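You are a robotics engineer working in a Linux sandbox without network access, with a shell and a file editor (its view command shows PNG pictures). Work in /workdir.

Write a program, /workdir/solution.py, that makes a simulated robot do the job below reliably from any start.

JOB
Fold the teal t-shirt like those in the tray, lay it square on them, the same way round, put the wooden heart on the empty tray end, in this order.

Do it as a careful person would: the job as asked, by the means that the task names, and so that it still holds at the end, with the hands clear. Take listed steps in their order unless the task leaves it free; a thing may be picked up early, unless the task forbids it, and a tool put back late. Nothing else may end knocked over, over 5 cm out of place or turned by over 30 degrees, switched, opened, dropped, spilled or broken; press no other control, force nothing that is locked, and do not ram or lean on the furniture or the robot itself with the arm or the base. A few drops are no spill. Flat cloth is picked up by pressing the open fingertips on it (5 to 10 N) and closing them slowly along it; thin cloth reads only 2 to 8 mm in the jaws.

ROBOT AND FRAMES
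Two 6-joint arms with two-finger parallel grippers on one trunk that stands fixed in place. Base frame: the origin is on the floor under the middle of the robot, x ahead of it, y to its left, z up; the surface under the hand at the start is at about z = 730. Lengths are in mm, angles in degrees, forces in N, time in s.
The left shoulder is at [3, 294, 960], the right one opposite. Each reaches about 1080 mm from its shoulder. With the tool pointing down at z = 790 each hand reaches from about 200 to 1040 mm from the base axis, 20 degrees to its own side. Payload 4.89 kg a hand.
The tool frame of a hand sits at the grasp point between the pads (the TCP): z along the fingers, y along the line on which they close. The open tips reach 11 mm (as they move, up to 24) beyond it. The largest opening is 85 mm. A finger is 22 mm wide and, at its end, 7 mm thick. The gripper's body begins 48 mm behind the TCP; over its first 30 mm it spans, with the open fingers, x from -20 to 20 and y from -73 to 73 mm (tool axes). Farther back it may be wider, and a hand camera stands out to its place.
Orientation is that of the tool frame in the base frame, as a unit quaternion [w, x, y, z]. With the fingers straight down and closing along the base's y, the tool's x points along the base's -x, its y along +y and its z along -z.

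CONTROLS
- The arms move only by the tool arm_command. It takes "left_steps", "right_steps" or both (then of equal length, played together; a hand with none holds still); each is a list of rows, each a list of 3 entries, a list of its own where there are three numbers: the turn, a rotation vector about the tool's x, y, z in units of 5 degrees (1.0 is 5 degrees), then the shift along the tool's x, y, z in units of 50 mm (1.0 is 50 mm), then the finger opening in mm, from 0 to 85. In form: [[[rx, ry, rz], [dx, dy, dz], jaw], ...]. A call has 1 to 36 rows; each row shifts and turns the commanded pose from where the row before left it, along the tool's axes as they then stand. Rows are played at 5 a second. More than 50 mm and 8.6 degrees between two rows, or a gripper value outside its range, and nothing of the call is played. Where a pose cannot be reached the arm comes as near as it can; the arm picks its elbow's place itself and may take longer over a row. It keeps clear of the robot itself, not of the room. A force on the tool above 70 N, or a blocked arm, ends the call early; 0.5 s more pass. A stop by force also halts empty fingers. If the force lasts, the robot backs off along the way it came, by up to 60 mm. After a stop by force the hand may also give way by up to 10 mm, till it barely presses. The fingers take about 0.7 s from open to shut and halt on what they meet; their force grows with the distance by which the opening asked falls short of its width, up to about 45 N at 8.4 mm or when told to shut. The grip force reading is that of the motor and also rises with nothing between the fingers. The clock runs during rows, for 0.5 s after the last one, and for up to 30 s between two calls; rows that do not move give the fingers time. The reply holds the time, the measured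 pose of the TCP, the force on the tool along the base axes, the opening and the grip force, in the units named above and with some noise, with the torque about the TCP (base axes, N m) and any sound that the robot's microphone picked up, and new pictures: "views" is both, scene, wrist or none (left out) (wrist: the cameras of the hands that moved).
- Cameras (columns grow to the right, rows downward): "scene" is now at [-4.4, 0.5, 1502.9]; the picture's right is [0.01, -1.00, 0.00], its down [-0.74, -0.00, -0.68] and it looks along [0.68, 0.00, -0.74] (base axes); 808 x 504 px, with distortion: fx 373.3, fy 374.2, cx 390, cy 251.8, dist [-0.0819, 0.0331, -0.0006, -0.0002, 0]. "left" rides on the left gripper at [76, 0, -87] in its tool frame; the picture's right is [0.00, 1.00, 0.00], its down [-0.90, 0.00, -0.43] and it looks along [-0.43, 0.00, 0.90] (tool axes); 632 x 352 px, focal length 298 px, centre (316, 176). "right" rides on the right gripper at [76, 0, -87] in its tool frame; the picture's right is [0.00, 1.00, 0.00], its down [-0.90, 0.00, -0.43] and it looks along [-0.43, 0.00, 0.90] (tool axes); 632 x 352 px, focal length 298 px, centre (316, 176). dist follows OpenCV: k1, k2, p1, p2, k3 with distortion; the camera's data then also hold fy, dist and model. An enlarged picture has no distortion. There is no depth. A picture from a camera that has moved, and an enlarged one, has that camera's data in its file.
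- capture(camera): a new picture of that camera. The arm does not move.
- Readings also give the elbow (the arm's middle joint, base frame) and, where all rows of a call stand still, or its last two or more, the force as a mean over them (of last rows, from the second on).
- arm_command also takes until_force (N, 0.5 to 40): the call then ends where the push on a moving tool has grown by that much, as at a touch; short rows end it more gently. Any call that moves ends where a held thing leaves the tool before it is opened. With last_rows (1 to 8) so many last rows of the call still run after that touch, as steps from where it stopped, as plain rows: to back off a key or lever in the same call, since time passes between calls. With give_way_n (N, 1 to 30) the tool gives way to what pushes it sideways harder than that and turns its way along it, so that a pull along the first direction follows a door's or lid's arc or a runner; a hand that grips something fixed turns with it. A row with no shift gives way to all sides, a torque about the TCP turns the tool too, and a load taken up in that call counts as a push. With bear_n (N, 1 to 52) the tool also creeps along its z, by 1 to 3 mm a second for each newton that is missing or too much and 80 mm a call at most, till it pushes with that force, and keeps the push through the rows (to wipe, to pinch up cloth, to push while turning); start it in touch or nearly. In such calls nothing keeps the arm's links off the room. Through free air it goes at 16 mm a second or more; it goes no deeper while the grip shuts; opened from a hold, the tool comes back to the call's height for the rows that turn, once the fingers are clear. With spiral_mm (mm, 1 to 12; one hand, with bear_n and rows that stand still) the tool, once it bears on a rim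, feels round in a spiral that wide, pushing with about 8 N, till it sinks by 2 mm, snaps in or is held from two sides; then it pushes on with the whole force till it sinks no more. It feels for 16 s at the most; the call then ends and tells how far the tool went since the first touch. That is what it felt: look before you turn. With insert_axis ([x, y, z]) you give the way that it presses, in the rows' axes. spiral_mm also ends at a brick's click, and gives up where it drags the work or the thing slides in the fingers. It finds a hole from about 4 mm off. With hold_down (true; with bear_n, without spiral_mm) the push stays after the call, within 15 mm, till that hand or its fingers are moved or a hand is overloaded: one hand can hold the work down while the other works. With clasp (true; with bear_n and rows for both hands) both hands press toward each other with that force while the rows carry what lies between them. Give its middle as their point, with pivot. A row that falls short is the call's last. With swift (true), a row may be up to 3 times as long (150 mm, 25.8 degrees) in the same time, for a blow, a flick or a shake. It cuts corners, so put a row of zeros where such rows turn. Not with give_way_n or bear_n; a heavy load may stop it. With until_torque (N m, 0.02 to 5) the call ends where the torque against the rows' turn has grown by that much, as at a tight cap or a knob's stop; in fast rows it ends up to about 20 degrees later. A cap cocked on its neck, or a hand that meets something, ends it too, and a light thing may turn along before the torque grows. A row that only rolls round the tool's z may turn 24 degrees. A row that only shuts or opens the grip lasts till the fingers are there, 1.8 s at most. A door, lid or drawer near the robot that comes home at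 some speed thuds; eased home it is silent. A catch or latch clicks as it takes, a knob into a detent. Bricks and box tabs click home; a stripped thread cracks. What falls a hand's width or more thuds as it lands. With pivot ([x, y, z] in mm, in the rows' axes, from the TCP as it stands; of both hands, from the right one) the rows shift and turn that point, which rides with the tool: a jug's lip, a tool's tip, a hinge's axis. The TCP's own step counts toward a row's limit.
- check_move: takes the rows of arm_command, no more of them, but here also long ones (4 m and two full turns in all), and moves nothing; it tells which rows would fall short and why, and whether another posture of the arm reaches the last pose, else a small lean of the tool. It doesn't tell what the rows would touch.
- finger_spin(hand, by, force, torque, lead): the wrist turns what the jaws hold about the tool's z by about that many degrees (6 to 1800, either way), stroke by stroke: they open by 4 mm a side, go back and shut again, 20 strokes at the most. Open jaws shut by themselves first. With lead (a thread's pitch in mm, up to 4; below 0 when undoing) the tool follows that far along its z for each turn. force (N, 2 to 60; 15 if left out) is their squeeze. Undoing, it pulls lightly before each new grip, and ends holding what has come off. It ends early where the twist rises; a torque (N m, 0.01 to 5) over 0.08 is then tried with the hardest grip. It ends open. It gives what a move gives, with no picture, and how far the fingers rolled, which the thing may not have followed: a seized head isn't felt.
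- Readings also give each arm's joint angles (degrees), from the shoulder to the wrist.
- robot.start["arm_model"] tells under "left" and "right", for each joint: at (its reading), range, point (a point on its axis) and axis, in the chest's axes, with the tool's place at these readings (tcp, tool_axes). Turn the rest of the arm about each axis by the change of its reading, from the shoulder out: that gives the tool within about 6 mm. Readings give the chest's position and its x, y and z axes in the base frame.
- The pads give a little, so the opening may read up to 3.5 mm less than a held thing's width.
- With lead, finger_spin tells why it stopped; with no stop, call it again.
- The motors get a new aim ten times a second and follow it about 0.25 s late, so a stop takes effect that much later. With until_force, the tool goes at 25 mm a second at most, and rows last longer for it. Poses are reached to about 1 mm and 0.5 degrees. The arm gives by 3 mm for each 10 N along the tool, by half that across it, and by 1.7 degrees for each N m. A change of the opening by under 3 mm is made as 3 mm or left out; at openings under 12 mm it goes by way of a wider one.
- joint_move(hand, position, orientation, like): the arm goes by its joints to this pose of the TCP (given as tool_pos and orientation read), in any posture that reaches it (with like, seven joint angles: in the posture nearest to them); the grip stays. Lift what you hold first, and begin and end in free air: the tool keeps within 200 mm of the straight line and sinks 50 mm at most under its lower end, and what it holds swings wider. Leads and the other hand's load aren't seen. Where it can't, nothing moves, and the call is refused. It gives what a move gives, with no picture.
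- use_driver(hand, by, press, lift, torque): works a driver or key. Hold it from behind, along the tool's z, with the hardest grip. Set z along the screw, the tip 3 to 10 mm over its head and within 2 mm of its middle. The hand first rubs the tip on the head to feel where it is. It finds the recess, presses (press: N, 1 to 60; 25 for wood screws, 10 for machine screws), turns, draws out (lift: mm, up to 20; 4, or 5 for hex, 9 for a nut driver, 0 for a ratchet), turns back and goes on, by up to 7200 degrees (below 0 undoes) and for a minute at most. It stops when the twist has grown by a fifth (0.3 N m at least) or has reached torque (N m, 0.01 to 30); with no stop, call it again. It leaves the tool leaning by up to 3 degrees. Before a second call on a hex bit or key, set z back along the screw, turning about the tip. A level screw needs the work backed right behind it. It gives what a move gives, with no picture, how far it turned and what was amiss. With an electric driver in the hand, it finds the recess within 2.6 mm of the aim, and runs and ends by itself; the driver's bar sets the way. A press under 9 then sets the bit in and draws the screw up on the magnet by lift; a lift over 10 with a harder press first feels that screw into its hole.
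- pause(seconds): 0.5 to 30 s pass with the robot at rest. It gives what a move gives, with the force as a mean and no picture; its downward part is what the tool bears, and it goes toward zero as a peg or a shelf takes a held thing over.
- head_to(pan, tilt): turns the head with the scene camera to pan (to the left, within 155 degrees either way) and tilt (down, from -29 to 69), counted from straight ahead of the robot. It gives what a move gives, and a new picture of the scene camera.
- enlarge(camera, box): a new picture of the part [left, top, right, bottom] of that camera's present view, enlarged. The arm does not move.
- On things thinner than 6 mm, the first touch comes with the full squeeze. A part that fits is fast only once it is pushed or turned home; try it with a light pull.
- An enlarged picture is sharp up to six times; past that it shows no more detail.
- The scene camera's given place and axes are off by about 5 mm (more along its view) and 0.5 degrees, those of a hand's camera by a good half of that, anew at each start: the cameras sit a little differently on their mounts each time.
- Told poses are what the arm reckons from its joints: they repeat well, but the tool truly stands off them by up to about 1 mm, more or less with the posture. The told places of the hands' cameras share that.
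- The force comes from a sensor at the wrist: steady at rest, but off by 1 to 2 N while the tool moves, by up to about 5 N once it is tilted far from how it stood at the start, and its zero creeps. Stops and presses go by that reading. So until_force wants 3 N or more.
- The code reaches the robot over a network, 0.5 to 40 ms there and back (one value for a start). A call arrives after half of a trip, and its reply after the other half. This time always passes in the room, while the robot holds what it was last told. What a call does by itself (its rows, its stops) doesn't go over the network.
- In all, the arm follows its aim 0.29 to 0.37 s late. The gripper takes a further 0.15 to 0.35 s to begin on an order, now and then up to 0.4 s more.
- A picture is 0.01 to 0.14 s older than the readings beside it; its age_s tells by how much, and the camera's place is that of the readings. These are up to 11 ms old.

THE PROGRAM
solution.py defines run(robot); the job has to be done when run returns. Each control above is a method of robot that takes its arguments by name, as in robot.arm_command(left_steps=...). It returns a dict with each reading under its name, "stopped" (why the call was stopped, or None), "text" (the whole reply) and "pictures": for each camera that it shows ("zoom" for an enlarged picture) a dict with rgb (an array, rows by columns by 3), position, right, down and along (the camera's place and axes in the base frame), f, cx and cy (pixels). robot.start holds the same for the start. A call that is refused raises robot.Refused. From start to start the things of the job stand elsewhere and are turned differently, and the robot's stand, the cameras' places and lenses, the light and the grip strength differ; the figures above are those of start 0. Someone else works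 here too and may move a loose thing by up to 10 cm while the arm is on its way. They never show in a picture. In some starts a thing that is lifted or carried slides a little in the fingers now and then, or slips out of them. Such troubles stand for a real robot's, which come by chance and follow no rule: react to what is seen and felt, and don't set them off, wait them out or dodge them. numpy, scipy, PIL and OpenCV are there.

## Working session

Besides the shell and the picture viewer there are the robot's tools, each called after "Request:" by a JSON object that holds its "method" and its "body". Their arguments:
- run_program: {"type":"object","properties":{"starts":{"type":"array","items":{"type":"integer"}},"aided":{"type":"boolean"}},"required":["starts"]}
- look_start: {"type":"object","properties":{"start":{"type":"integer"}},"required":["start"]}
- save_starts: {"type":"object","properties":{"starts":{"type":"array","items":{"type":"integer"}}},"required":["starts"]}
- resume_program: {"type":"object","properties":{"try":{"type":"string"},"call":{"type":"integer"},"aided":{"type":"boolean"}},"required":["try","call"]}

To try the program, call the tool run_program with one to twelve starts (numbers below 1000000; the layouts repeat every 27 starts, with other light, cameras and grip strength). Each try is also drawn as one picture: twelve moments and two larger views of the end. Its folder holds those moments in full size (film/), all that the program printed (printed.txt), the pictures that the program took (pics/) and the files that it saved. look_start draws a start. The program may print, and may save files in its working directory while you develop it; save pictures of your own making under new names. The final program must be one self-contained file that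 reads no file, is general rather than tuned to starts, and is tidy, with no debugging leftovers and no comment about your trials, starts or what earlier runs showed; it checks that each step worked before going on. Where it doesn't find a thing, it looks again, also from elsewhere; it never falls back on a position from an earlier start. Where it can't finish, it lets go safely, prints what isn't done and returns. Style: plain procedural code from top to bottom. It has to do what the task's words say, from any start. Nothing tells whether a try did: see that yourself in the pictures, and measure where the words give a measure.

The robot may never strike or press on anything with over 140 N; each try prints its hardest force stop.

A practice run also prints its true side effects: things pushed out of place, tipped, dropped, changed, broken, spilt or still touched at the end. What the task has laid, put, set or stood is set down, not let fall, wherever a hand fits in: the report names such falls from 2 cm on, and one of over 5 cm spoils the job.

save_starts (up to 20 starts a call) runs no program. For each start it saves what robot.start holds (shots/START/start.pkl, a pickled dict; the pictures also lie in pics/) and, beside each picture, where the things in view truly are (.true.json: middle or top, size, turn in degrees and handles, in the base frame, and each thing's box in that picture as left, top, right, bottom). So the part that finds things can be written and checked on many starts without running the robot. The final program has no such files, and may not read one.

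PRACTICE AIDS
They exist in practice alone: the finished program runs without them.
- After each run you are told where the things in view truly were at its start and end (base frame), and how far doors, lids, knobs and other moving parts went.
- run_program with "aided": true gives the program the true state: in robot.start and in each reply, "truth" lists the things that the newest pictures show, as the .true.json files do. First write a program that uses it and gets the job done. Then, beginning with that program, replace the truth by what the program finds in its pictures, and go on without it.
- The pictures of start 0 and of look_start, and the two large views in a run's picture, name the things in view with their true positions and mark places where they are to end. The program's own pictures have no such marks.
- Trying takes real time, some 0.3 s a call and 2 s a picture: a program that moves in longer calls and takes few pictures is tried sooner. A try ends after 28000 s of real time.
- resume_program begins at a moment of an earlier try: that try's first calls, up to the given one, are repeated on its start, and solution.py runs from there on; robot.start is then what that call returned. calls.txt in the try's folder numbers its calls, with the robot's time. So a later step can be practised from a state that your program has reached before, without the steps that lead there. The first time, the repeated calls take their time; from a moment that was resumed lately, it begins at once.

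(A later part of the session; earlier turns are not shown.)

View /workdir/tmp/a.png

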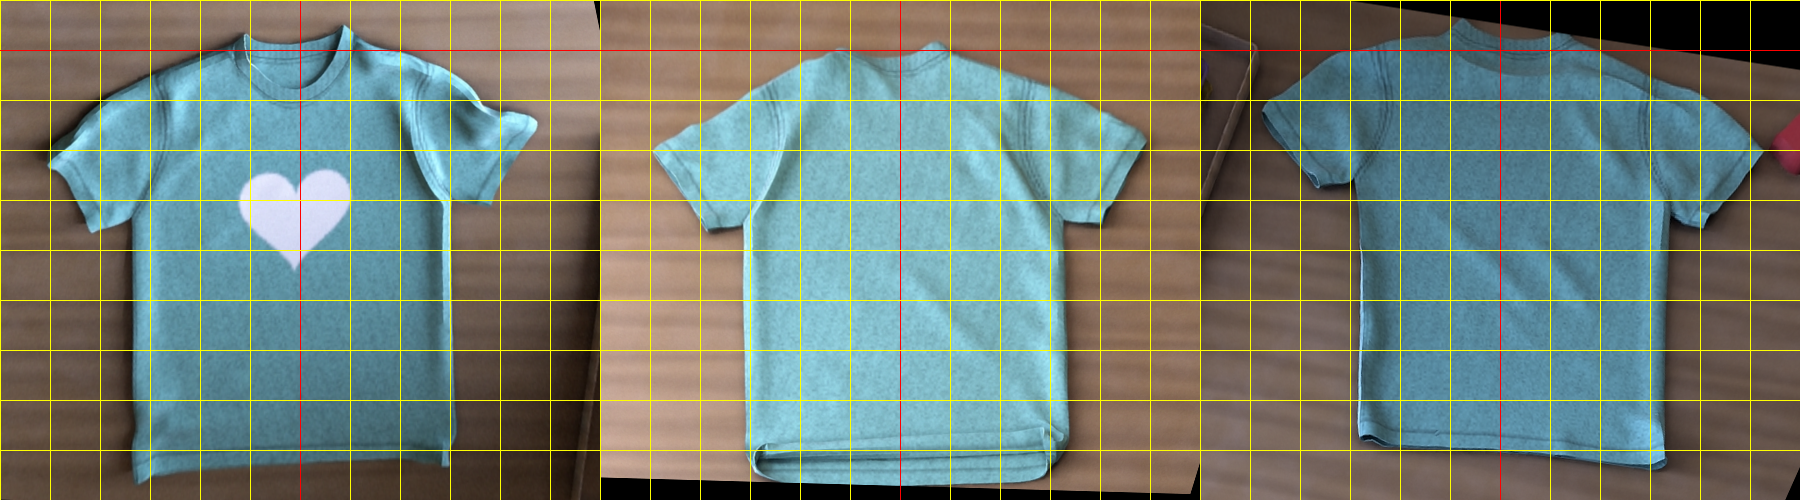

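```bash
cd /workdir; cat > tmp/arm.py <<'E'
import numpy as np, itertools
from scipy.spatial.transform import Rotation as Rot
A=lambda *v: np.array(v[0] if len(v)==1 else v,float)
SIDE={'left':1,'right':-1}
def axes(pose):
    yaw=np.radians(pose[3]); c,s=np.cos(yaw),np.sin(yaw)
    return Rot.from_rotvec(np.radians([-pose[5],pose[4],0])).as_matrix()@np.array([[-c,-s,0],[-s,c,0],[0,0,-1]])
def links(h,pose):
    x,y,z=axes(pose).T; p=A(pose[:3]); s=SIDE[h]; B=A(60,420*s,960); w=p-242*z; d=w-B
    a=np.arctan2(d[1],d[0])+s*np.arcsin(min(1,134/np.hypot(*d[:2]))); n=A(-np.sin(a),np.cos(a),0); u=A(np.cos(a),np.sin(a),0)
    k=np.cross(z,n); k/=np.linalg.norm(k); i=-s*n; w1=w-100*k-134*i; r,hh=(w1-B)@u,(w1-B)[2]; D=np.hypot(r,hh)
    t=np.arctan2(hh,r)+np.arccos(np.clip((425**2+D*D-392**2)/(850*D),-1,1)); E=B+425*(u*np.cos(t)+A(0,0,np.sin(t)))
    C=[(B+138*i,E+138*i,60),(E+150*i,E,62),(E,w1,48),(w1-20*i,w1+134*i,48),(w-125*k,w,48),(w-30*z,p-95*z,48),(p-65*z-50*y,p-65*z+50*y,24),(p-105*z-50*x,p-90*z+80*x,24),(p-50*z,p+12*z,18)]
    t=np.linspace(0,1,7)[:,None]
    return D,np.vstack([a+(b-a)*t for a,b,_ in C]),np.repeat([c[2] for c in C],7),np.degrees(a)
def gap(l,r):
    return (np.linalg.norm(l[1][:,None]-r[1][None],axis=2)-l[2][:,None]-r[2][None]).min()
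def best(keys,close):
    """keys: list of (pA,pB,leanA,leanB)"""
    out=[]
    y0=np.degrees(np.arctan2(close[1],close[0]))-90
    for sw in(0,1):
        opts={}
        for h,j in(('left',sw),('right',1-sw)):
            opts[h]=[]
            for f in(-360,-180,0,180,360):
                L=[links(h,[*k[j],y0+f,*k[2+j]]) for k in keys]
                if max(abs(y0+f-l[3]) for l in L)<150: opts[h].append(L)
        for L,R in itertools.product(opts['left'],opts['right']):
            g=min(gap(a,b) for a,b in zip(L,R)); e=max(a[0] for a in L+R); mn=min(a[0] for a in L+R)
            out.append((min(g,810-e),round(g),round(e),round(mn),sw))
    return max(out)[1:]
if __name__=='__main__':
  for xc,yc in((560,-80),(680,0),(600,140),(500,-180)):
    print(xc,yc)
    for th in range(-180,180,30):
        a=A(np.cos(np.radians(th)),np.sin(np.radians(th))); e=A(-a[1],a[0]); O=A(xc,yc)+a*218
        P=lambda u,v,z=755: [*(O+u*e-v*a),z]
        Z=A(0,0); res=[]
        res.append(best([(P(150,60,760),P(-150,60,760),a*30,a*30),(P(150,500,1150),P(-150,500,1150),Z,Z)],a))
        for s in(1,-1): res.append(best([(P(s*215,140),P(s*145,420),Z,Z),(P(-s*30,140,765),P(s*45,420,765),-s*e*40,-s*e*40)],e))
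        res.append(best([(P(70,420),P(-70,420),e*12,-e*12),(P(70,30,780),P(-70,30,780),e*12+a*40,-e*12+a*40)],a))
        print('  ',th,res)
E
python3 tmp/arm.py
```

```text
560 -80
   -180 [(152, 862, 176, 1), (37, 729, 415, 0), (40, 744, 393, 0), (34, 687, 176, 1)]
   -150 [(116, 893, 224, 1), (110, 804, 437, 1), (93, 791, 435, 1), (34, 699, 148, 1)]
   -120 [(-43, 847, 163, 0), (145, 718, 362, 1), (145, 707, 351, 1), (3, 730, 309, 1)]
   -90 [(56, 900, 520, 1), (145, 651, 316, 1), (145, 647, 266, 1), (3, 831, 366, 1)]
   -60 [(-14, 868, 514, 1), (145, 709, 325, 1), (145, 703, 268, 1), (-43, 942, 367, 1)]
   -30 [(152, 869, 510, 0), (118, 723, 365, 1), (116, 714, 357, 1), (34, 946, 309, 0)]
   0 [(152, 758, 459, 0), (72, 691, 346, 1), (73, 679, 386, 1), (34, 838, 247, 0)]
   30 [(140, 793, 480, 0), (-8, 708, 423, 1), (-9, 718, 485, 1), (34, 867, 289, 0)]
   60 [(75, 823, 429, 0), (145, 790, 239, 0), (145, 795, 271, 0), (-12, 810, 248, 1)]
   90 [(4, 862, 293, 0), (145, 717, 259, 0), (145, 720, 323, 0), (3, 830, 284, 1)]
   120 [(-75, 959, 296, 0), (115, 641, 367, 0), (131, 654, 423, 0), (-14, 778, 252, 0)]
   150 [(152, 959, 273, 1), (74, 707, 492, 0), (87, 722, 492, 0), (34, 778, 249, 1)]
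680 0
   -180 [(152, 937, 328, 1), (22, 875, 477, 0), (22, 875, 477, 1), (34, 765, 320, 1)]
   -150 [(152, 1021, 371, 1), (97, 866, 576, 1), (81, 853, 574, 1), (34, 843, 307, 1)]
   -120 [(-59, 965, 321, 0), (145, 795, 506, 1), (132, 783, 493, 1), (-34, 852, 294, 0)]
   -90 [(5, 937, 372, 0), (145, 793, 462, 1), (145, 789, 407, 1), (3, 861, 431, 1)]
   -60 [(-70, 952, 531, 1), (145, 854, 417, 1), (145, 848, 389, 1), (-68, 950, 399, 1)]
   -30 [(152, 936, 559, 0), (20, 749, 486, 0), (20, 758, 428, 0), (34, 1010, 434, 0)]
   0 [(152, 844, 532, 0), (80, 824, 409, 0), (80, 824, 409, 1), (34, 924, 398, 0)]
   30 [(152, 936, 559, 0), (20, 758, 428, 1), (20, 749, 486, 1), (34, 1010, 434, 0)]
   60 [(-70, 952, 531, 1), (145, 848, 389, 0), (145, 854, 417, 0), (-68, 950, 399, 1)]
   90 [(5, 937, 372, 0), (145, 789, 407, 0), (145, 793, 462, 0), (3, 861, 431, 1)]
   120 [(-59, 965, 321, 0), (132, 783, 493, 0), (145, 795, 506, 0), (-34, 852, 294, 0)]
   150 [(152, 1021, 371, 1), (81, 853, 574, 0), (97, 866, 576, 0), (34, 843, 307, 1)]
600 140
   -180 [(152, 917, 177, 1), (19, 784, 462, 1), (14, 793, 488, 1), (34, 753, 158, 1)]
   -150 [(152, 1019, 245, 1), (79, 735, 557, 1), (70, 720, 532, 1), (34, 846, 287, 1)]
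   -120 [(-65, 1025, 372, 0), (121, 677, 452, 1), (103, 674, 400, 1), (-30, 850, 328, 0)]
   -90 [(-21, 925, 364, 0), (145, 787, 346, 1), (145, 783, 282, 1), (3, 815, 367, 0)]
   -60 [(51, 825, 488, 0), (145, 864, 280, 1), (145, 859, 237, 1), (-22, 857, 250, 1)]
   -30 [(124, 808, 497, 0), (-19, 791, 558, 0), (-24, 780, 497, 0), (34, 879, 314, 0)]
   0 [(152, 820, 459, 0), (70, 671, 461, 0), (67, 681, 420, 0), (34, 900, 251, 0)]
   30 [(152, 935, 494, 0), (103, 714, 387, 0), (108, 723, 411, 0), (34, 1013, 291, 0)]
   60 [(-17, 941, 559, 1), (145, 713, 286, 0), (145, 719, 339, 0), (-48, 1015, 442, 1)]
   90 [(45, 891, 562, 1), (145, 667, 261, 0), (145, 671, 317, 0), (3, 903, 437, 1)]
   120 [(-27, 918, 165, 0), (145, 773, 330, 0), (145, 784, 351, 0), (3, 735, 358, 1)]
   150 [(88, 907, 256, 1), (100, 859, 447, 0), (-52, 868, 490, 1), (19, 713, 176, 1)]
500 -180
   -180 [(152, 857, 55, 1), (24, 783, 447, 0), (24, 774, 413, 0), (34, 691, 63, 1)]
   -150 [(12, 813, 144, 1), (127, 820, 337, 1), (111, 807, 352, 1), (-25, 604, 56, 1)]
   -120 [(-41, 830, 316, 1), (145, 722, 247, 1), (145, 712, 229, 1), (-68, 751, 271, 1)]
   -90 [(30, 829, 478, 1), (145, 596, 207, 1), (145, 589, 147, 1), (3, 905, 394, 1)]
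   -60 [(-34, 927, 552, 1), (145, 610, 225, 1), (145, 603, 172, 1), (-66, 999, 423, 1)]
   -30 [(152, 878, 455, 0), (64, 615, 299, 1), (50, 605, 280, 1), (34, 957, 185, 0)]
   0 [(152, 751, 433, 0), (33, 659, 397, 1), (35, 672, 403, 1), (34, 829, 134, 0)]
   30 [(43, 700, 453, 0), (145, 853, 202, 0), (-40, 784, 490, 1), (34, 771, 205, 0)]
   60 [(3, 802, 416, 0), (145, 809, 121, 0), (145, 814, 171, 0), (3, 774, 329, 0)]
   90 [(-49, 926, 316, 0), (145, 724, 170, 0), (145, 728, 237, 0), (3, 754, 306, 0)]
   120 [(-61, 1012, 361, 0), (56, 610, 296, 0), (60, 613, 343, 0), (-39, 833, 308, 0)]
   150 [(152, 967, 148, 1), (48, 682, 427, 0), (50, 670, 451, 0), (34, 792, 203, 1)]
```

```bash
cd /workdir && ls && cat lib.py && cat tmp/arm.py && ls runs
```

```text
__pycache__
lib.py
mont.py
pics
runs
shots
solution.py
start0
tmp
import time, os, re, json, pickle, numpy as np, cv2
from scipy.spatial.transform import Rotation as Rot, Slerp
np.set_printoptions(suppress=True,precision=1,linewidth=200)
S={}
A=lambda *v: np.array(v[0] if len(v)==1 else v,float)
def Rq(q): return Rot.from_quat([q[1],q[2],q[3],q[0]])
def frame(z,y):
    z=A(z)/np.linalg.norm(z); y=A(y)-z*np.dot(y,z); y/=np.linalg.norm(y)
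    return Rot.from_matrix(np.column_stack([np.cross(y,z),y,z]))
def down(yaw=0,tilt=0,toward=0):
    R=Rot.from_euler('z',yaw,degrees=True)*Rq([0,0,1,0])
    t=np.radians(toward)
    return Rot.from_rotvec(np.radians(tilt)*A(np.sin(t),-np.cos(t),0))*R
def init(robot):
    S.clear(); S['robot']=robot; S['r']=robot.start; S['t0']=time.time()
    S['jaw']={h:(0 if robot.start[h+'_gripper_force']>8 else min(85,robot.start[h+'_gripper_width'])) for h in('left','right')}
    S['truth']=robot.start.get('truth')
    m=re.search(r'start(\d+)',os.getcwd()); return int(m.group(1)) if m else -1
def call(name,tag='',**kw):
    r=getattr(S['robot'],name)(**kw)
    if 'left_tool_pos' in r: S['r']=r
    if r.get('truth'): S['truth']=r['truth']
    q=S['r']; S['n']=S.get('n',0)+1
    print(f"#{S['n']} {name} {tag} t={q['time']} real={time.time()-S['t0']:.0f} stop={r['stopped']}", *[f"| {h[0]} {q[h+'_tool_pos']} F{q[h+'_force']} w{q[h+'_gripper_width']} g{q[h+'_gripper_force']}" for h in('left','right')],flush=True)
    ex=[l for l in r['text'].split('\n') if not re.match(r'(left|right|chest|head|time)',l)]
    if ex: print('    ',ex)
    return r
def shirt():
    for t in S['truth'] or []:
        if t['name'].startswith('teal'): return t
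def pos(h): return A(S['r'][h+'_tool_pos'])
def ori(h): return Rq(S['r'][h+'_orientation'])
def move(left=None,right=None,step=48,turn=8.3,tag='',hold=0,**kw):
    """each hand: list of (pos|None, Rot|None, jaw|None); step may be a list per leg"""
    W={h:w for h,w in(('left',left),('right',right)) if w}
    nleg=max(len(w) for w in W.values())
    cur={h:(pos(h),ori(h),S['jaw'][h]) for h in W}; rows={h:[] for h in W}
    for k in range(nleg):
        st=step[k] if isinstance(step,list) else step
        nx={}
        for h,w in W.items():
            g=(list(w[k])+[None]*3)[:3] if k<len(w) else [None]*3
            nx[h]=tuple(c if v is None else v for c,v in zip(cur[h],g))
        n=int(max(max(1,np.ceil(np.linalg.norm(A(nx[h][0])-cur[h][0])/st),np.ceil(np.degrees((cur[h][1].inv()*nx[h][1]).magnitude())/turn)) for h in W))
        for h in W:
            d=(A(nx[h][0])-cur[h][0])/n; rv=(cur[h][1].inv()*nx[h][1]).as_rotvec()/n; R=cur[h][1]
            for i in range(n):
                rows[h].append([list(np.degrees(rv)/5),list(R.inv().apply(d)/50),float(nx[h][2])]); R=R*Rot.from_rotvec(rv)
            cur[h]=(A(nx[h][0]),nx[h][1],nx[h][2])
    for h in W:
        rows[h]+=[[[0,0,0],[0,0,0],float(cur[h][2])]]*hold; S['jaw'][h]=cur[h][2]
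    N=len(next(iter(rows.values())))
    views=kw.pop('views','none')
    for i in range(0,N,36):
        r=call('arm_command',tag,views=views if i+36>=N else 'none',**{h+'_steps':rows[h][i:i+36] for h in W},**kw)
    return r
def fast(**kw): return move(step=kw.pop('step',100),turn=kw.pop('turn',18),swift=True,**kw)
def still(hands,jaws,tag='',**kw):
    for h in hands: S['jaw'][h]=jaws[-1]
    return call('arm_command',tag,views=kw.pop('views','none'),**{h+'_steps':[[[0,0,0],[0,0,0],float(j)] for j in jaws] for h in hands},**kw)
def look(cam='scene'):
    r=call('capture',camera=cam); print('    truth',shirt()); return r['pictures'][cam]

def project(cam,P):
    d=np.asarray(P,float)-cam['position']
    z=np.maximum(d@cam['along'],1e-3); x=d@cam['right']/z; y=d@cam['down']/z
    if 'dist' in cam:
        k1,k2,p1,p2,k3=cam['dist']; r2=np.minimum(x*x+y*y,4); g=1+k1*r2+k2*r2**2+k3*r2**3
        x,y=x*g+2*p1*x*y+p2*(r2+2*x*x),y*g+p1*(r2+2*y*y)+2*p2*x*y
    return np.stack([cam['f']*x+cam['cx'],cam.get('fy',cam['f'])*y+cam['cy']],-1)
def ray(cam,uv):
    uv=np.asarray(uv,float).reshape(-1,1,2)
    K=np.array([[cam['f'],0,cam['cx']],[0,cam.get('fy',cam['f']),cam['cy']],[0,0,1]])
    n=cv2.undistortPoints(uv,K,np.asarray(cam.get('dist',np.zeros(5)),float)).reshape(-1,2)
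    return n[:,:1]*cam['right']+n[:,1:]*cam['down']+cam['along']
def hit(cam,uv,z):
    d=ray(cam,uv); return cam['position']+d*((z-cam['position'][2])/d[:,2:])
X1,Y1,RES=1250.,1100.,2.
def grid(z,shape=(560,950)):
    r,c=np.mgrid[:shape[0],:shape[1]]
    return np.stack([X1-r*RES,Y1-c*RES,np.full(r.shape,float(z))],-1)
def to_xy(cr): cr=np.asarray(cr,float); return np.stack([X1-cr[...,1]*RES,Y1-cr[...,0]*RES],-1)
def to_px(xy): xy=np.asarray(xy,float); return np.stack([(Y1-xy[...,1])/RES,(X1-xy[...,0])/RES],-1)
def plan(cam,z=735,img=None):
    uv=project(cam,grid(z)).astype(np.float32)
    return cv2.remap(cam['rgb'] if img is None else img,uv[...,0],uv[...,1],cv2.INTER_LINEAR)
def load(f):
    c={k:(A(v) if isinstance(v,list) else v) for k,v in json.load(open(f[:-4]+'.json')).items()}
    c['rgb']=cv2.imread(f)[...,::-1].copy(); return c
BASE={'left':A(60,420),'right':A(60,-420)}
def chroma(rgb):
    im=np.log(cv2.GaussianBlur(rgb.astype(np.float32),(0,0),.7)+4)
    return im[...,1]-im[...,0], im[...,2]-im[...,1]
def teal(cam,z=737):
    gr,bg=chroma(cam['rgb'])
    m=(plan(cam,z,np.minimum(gr-.1,gr*.6+.03-bg))>0).astype(np.uint8)
    m[:,:150]=0; m[:100]=0; m[535:]=0
    m=cv2.morphologyEx(m,cv2.MORPH_OPEN,np.ones((3,3),np.uint8)); m=cv2.morphologyEx(m,cv2.MORPH_CLOSE,np.ones((5,5),np.uint8))
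    n,l,st,_=cv2.connectedComponentsWithStats(m); g=plan(cam,z,gr-bg)
    k=max(range(1,n),key=lambda i:np.maximum(g[l==i]-.1,0).sum() if st[i,4]>300 else 0)
    return (l==k).astype(np.uint8)
def pts(m): return to_xy(np.argwhere(m)[:,::-1])
def tip(m,u,inset=18):
    P=pts(m); s=P@u; t=P[s>s.max()-3].mean(0); Q=P[np.linalg.norm(P-t,axis=1)<45]; d=t-Q.mean(0); d/=np.linalg.norm(d)
    return t-d*inset,d
def yaw_for(h,p,close):
    y=np.degrees(np.arctan2(close[1],close[0]))-90; n=np.degrees(np.arctan2(*(A(p[:2])-BASE[h])[::-1]))*.5
    return (y-n+90)%180-90+n
def pinch(G,jaw=40,force=7,z=790,tag='pinch'):
    Y={h:yaw_for(h,*G[h]) for h in G}
    fast(**{h:[([*G[h][0],860],down(Y[h]),jaw)] for h in G},views='wrist',tag=tag)
    move(**{h:[([*G[h][0],760],)] for h in G})
    still(list(G),[jaw,jaw,jaw*.75,jaw*.5,jaw*.25,0,0],bear_n=force,views='wrist')
    return Y
PARK={'left':([330,480,1050],down(0),None),'right':([330,-480,1050],down(0),None)}
def release(hs,jaw=40,park=True):
    still(hs,[jaw])
    fast(**{h:[(pos(h)+A(0,0,120),)]+([PARK[h]] if park else []) for h in hs})
def save(name,cam,marks=(),m=None):
    p=plan(cam,737)[...,::-1].copy()
    if m is not None: cv2.drawContours(p,cv2.findContours(m,cv2.RETR_EXTERNAL,cv2.CHAIN_APPROX_NONE)[0],-1,(255,255,255),1)
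    for q in marks: cv2.circle(p,tuple(to_px(q[:2]).round().astype(int)),4,(0,0,255),1)
    t=shirt()
    if t:
        for k,q in enumerate(t['own_corners']+[t['neck']]): cv2.putText(p,'ABSTN'[k],tuple(to_px(q[:2]).round().astype(int)+[-4,4]),0,.45,(0,255,255),1)
    cv2.imwrite(f"v{S['n']:03d}_{name}.png",p[100:520,300:900])
def stretch(force=4,most=150):
    d=pos('left')-pos('right'); d/=np.linalg.norm(d)
    return move(left=[(pos('left')+d*most/2,)],right=[(pos('right')-d*most/2,)],step=5,until_force=force,tag='stretch')
def logged(f):
    def g(robot):
        import sys,traceback
        o=sys.stdout; sys.stdout=open('log.txt','w',buffering=1)
        try: f(robot)
        except Exception as e:
            traceback.print_exc(file=sys.stdout); print('EXC',repr(e)[:200],file=o)
        sys.stdout=o
    return g
def extension(h,p,R):
    """distance from the shoulder to the first wrist joint"""
    z=R.apply([0,0,1]); w=A(p)-242*z-A(*BASE[h],960); s=1 if h=='left' else -1
    a=np.arctan2(w[1],w[0])+s*np.arcsin(min(1,134/np.hypot(*w[:2]))); n=A(-np.sin(a),np.cos(a),0)
    k=np.cross(z,n); k/=np.linalg.norm(k); w=w-n*(w@n)-100*k
    return np.linalg.norm(w)
def lean(h,p,yaw=0,most=770,least=0):
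    az=np.degrees(np.arctan2(*(A(p[:2])-BASE[h])[::-1]))
    for t in range(least,91,3):
        if extension(h,p,down(yaw,t,az))<most: break
    return (A(p),down(yaw,t,az))
def yaw_of(h):
    q=(ori(h)*Rq([0,0,1,0]).inv()).as_quat(); return (np.degrees(2*np.arctan2(q[2],q[3]))+180)%360-180
def tr():
    t=shirt(); return f"open {t['lies_open']} "+' '.join(f"{n}{np.array(q,int)}" for n,q in zip('ABSTN',t['own_corners']+[t['neck']])) if t else ''
def look(cam='scene'):
    r=call('capture',camera=cam); print('    truth',tr()); return r['pictures'][cam]
import numpy as np, itertools
from scipy.spatial.transform import Rotation as Rot
A=lambda *v: np.array(v[0] if len(v)==1 else v,float)
SIDE={'left':1,'right':-1}
def axes(pose):
    yaw=np.radians(pose[3]); c,s=np.cos(yaw),np.sin(yaw)
    return Rot.from_rotvec(np.radians([-pose[5],pose[4],0])).as_matrix()@np.array([[-c,-s,0],[-s,c,0],[0,0,-1]])
def links(h,pose):
    x,y,z=axes(pose).T; p=A(pose[:3]); s=SIDE[h]; B=A(60,420*s,960); w=p-242*z; d=w-B
    a=np.arctan2(d[1],d[0])+s*np.arcsin(min(1,134/np.hypot(*d[:2]))); n=A(-np.sin(a),np.cos(a),0); u=A(np.cos(a),np.sin(a),0)
    k=np.cross(z,n); k/=np.linalg.norm(k); i=-s*n; w1=w-100*k-134*i; r,hh=(w1-B)@u,(w1-B)[2]; D=np.hypot(r,hh)
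    t=np.arctan2(hh,r)+np.arccos(np.clip((425**2+D*D-392**2)/(850*D),-1,1)); E=B+425*(u*np.cos(t)+A(0,0,np.sin(t)))
    C=[(B+138*i,E+138*i,60),(E+150*i,E,62),(E,w1,48),(w1-20*i,w1+134*i,48),(w-125*k,w,48),(w-30*z,p-95*z,48),(p-65*z-50*y,p-65*z+50*y,24),(p-105*z-50*x,p-90*z+80*x,24),(p-50*z,p+12*z,18)]
    t=np.linspace(0,1,7)[:,None]
    return D,np.vstack([a+(b-a)*t for a,b,_ in C]),np.repeat([c[2] for c in C],7),np.degrees(a)
def gap(l,r):
    return (np.linalg.norm(l[1][:,None]-r[1][None],axis=2)-l[2][:,None]-r[2][None]).min()
def best(keys,close):
    """keys: list of (pA,pB,leanA,leanB)"""
    out=[]
    y0=np.degrees(np.arctan2(close[1],close[0]))-90
    for sw in(0,1):
        opts={}
        for h,j in(('left',sw),('right',1-sw)):
            opts[h]=[]
            for f in(-360,-180,0,180,360):
                L=[links(h,[*k[j],y0+f,*k[2+j]]) for k in keys]
                if max(abs(y0+f-l[3]) for l in L)<150: opts[h].append(L)
        for L,R in itertools.product(opts['left'],opts['right']):
            g=min(gap(a,b) for a,b in zip(L,R)); e=max(a[0] for a in L+R); mn=min(a[0] for a in L+R)
            out.append((min(g,810-e),round(g),round(e),round(mn),sw))
    return max(out)[1:]
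if __name__=='__main__':
  for xc,yc in((560,-80),(680,0),(600,140),(500,-180)):
    print(xc,yc)
    for th in range(-180,180,30):
        a=A(np.cos(np.radians(th)),np.sin(np.radians(th))); e=A(-a[1],a[0]); O=A(xc,yc)+a*218
        P=lambda u,v,z=755: [*(O+u*e-v*a),z]
        Z=A(0,0); res=[]
        res.append(best([(P(150,60,760),P(-150,60,760),a*30,a*30),(P(150,500,1150),P(-150,500,1150),Z,Z)],a))
        for s in(1,-1): res.append(best([(P(s*215,140),P(s*145,420),Z,Z),(P(-s*30,140,765),P(s*45,420,765),-s*e*40,-s*e*40)],e))
        res.append(best([(P(70,420),P(-70,420),e*12,-e*12),(P(70,30,780),P(-70,30,780),e*12+a*40,-e*12+a*40)],a))
        print('  ',th,res)
003_start0
004_start0
004_start27
005_start0
005_start1
005_start3
005_start4
005_start5
005_start6
005_start7
005_start8
006_start0
006_start1
006_start3
006_start4
006_start5
006_start6
006_start7
006_start8
007_start0
007_start1
007_start4
007_start5
008_start0
008_start1
008_start20
008_start5
008_start7
008_start9
```

```bash
cd /workdir && cat solution.py && cat mont.py && cat shots/0/pics/000_scene.true.json | head -150
```

```text
import sys; sys.path.insert(0,'/workdir')
from lib import *
SG={'left':1,'right':-1}; OT={'left':'right','right':'left'}
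def two(pts2,close,xc,yc,away,hang,jaw,name):
    pts2=sorted(pts2,key=lambda p:-p[1]); L=np.linalg.norm(pts2[0]-pts2[1])
    a=np.degrees(np.arctan2(*(pts2[0]-pts2[1])[::-1]))-90
    G={g:(p,close) for g,p in zip(SG,pts2)}
    Y=pinch(G,jaw=jaw); Y={g:Y[g]-a for g in SG}
    move(**{g:[([*G[g][0],880],),lean(g,[xc,yc+SG[g]*L/2,730+hang+80],Y[g])] for g in SG})
    stretch(3,60); L2=np.linalg.norm(pos('left')-pos('right'))-4; print('L',L,L2); L=L2
    look()
    s=1 if away else -1; x1=xc+s*hang/2+s*10
    move(**{g:[lean(g,[x,yc+SG[g]*L/2,z],Y[g]) for x,z in((x1-s*(hang+50),730+hang+40),(x1-s*70,790),(x1,765))] for g in SG})
    release(['left','right'])
    cam=look(); m=teal(cam); save(name,cam,[],m)
    u=project(cam,[[xc+a,yc+b,735] for a in(-260,260) for b in(-300,300)])
    call('enlarge',camera='scene',box=[int(v) for v in (*np.maximum(u.min(0),0),*np.minimum(u.max(0),[807,503]))])
@logged
def run(robot):
    st=init(robot); c=A(shirt()['centre']); yc=c[1]+290; xc=520
    fast(left=[PARK['left']],right=[PARK['right']])
    cam=call('head_to',pan=np.degrees(np.arctan2(yc,700)),tilt=45)['pictures']['scene']; m=teal(cam)
    p,d=tip(m,A(-1,0)); save('0',cam,[p],m)
    pinch({'right':(p,A(-d[1],d[0]))})
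    h='right'
    for k in range(2):
        s=SG[h]; y=yaw_of(h); L=(400,500)[k]
        move(**{h:[([*pos(h)[:2],900],),lean(h,[xc,yc-s*180,790+L],y),lean(h,[xc,yc-s*180+s*(L-60),790],y),lean(h,[xc,yc+s*(L-180),775],y)]})
        cam=look(); m=teal(cam); p,d=tip(m,A(0,-s),18); save('1',cam,[p],m)
        o=OT[h]
        pinch({o:(p,A(-d[1],d[0]))},jaw=40)
        if k==0: release([h])
        h=o
    L=np.linalg.norm(pos('left')-pos('right'))-10; Y={g:yaw_of(g) for g in SG}
    move(**{g:[lean(g,[xc+100,yc+SG[g]*L/2,1150],Y[g])] for g in SG})
    stretch(); L=np.linalg.norm(pos('left')-pos('right'))-10; print('L',L)
    look()
    move(**{g:[lean(g,[x,yc+SG[g]*L/2,z],Y[g]) for x,z in((720,1080),(480,790),(430,770))] for g in SG})
    release(['left','right'])
    cam=look(); m=teal(cam); save('2',cam,[],m)
    t=shirt(); _,_,P,Q=A(t['own_corners'])[:,:2]; N=A(t['neck'])[:2]
    e=(P-Q)/np.linalg.norm(P-Q); u=A(-e[1],e[0]); u*=np.sign(u@(N-P))
    w,dn={0:(120,36),1:(140,46),2:(95,26)}[st%3]
    two([N+e*s*w-u*dn for s in(1,-1)],u,590,yc,st%2,400,40,'3')
    t=shirt(); P,Q,_,_=A(t['own_corners'])[:,:2]; N=A(t['neck'])[:2]
    e=(P-Q)/np.linalg.norm(P-Q); u=A(-e[1],e[0]); u*=np.sign(u@(N-P))
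    two([P-e*16+u*15,Q+e*16+u*15],u,590,yc,st%2,400,40,'4')
#!/usr/bin/env python3
"""mont.py out cols width files... : tile pictures"""
import sys,cv2,numpy as np,os
def mont(ims,cols,w,labels=None):
    t=[]
    for k,i in enumerate(ims):
        s=w/i.shape[1]; i=cv2.resize(i,(w,int(round(i.shape[0]*s))),interpolation=cv2.INTER_AREA if s<1 else cv2.INTER_CUBIC)
        if labels: cv2.putText(i,labels[k],(4,16),0,.5,(0,255,255),1)
        t.append(i)
    rows=[]
    for r in range(0,len(t),cols):
        g=t[r:r+cols]; h=max(i.shape[0] for i in g); o=np.zeros((h,w*cols,3),np.uint8)
        for k,i in enumerate(g): o[:i.shape[0],k*w:(k+1)*w]=i
        rows.append(o)
    return np.vstack(rows)
if __name__=='__main__':
    fs=sys.argv[4:]
    cv2.imwrite(sys.argv[1],mont([cv2.imread(f) for f in fs],int(sys.argv[2]),int(sys.argv[3]),[(f.split('/')[-3][:12]+' ' if f.count('/')>2 else '')+os.path.basename(f)[:-4] for f in fs]))
{"time_s": 0.0, "things": [{"name": "teal t-shirt", "centre": [612.0, -378.0, 763.0], "corners": [[500.0, -342.0, 742.0], [595.0, -458.0, 800.0], [706.0, -438.0, 735.0], [677.0, -280.0, 741.0]], "top_z": 833.0, "own_corners": [[533.0, -326.0, 732.0], [709.0, -305.0, 735.0], [680.0, -374.0, 731.0], [590.0, -381.0, 731.0]], "lies_open": 0.18, "neck": [677.0, -396.0, 732.0], "box": [496, 242, 578, 306]}, {"name": "wooden heart", "centre": [857.0, -383.0, 739.0], "size": [45.0, 40.0, 18.0], "yaw": 137.0, "tilt": 0, "foot_top_z": [730.0, 748.0], "box": [512, 205, 527, 217]}, {"name": "empty tray end", "top": [609.0, 401.0, 734.0], "size": [220.0, 110.0], "yaw": -98.0}]}
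```

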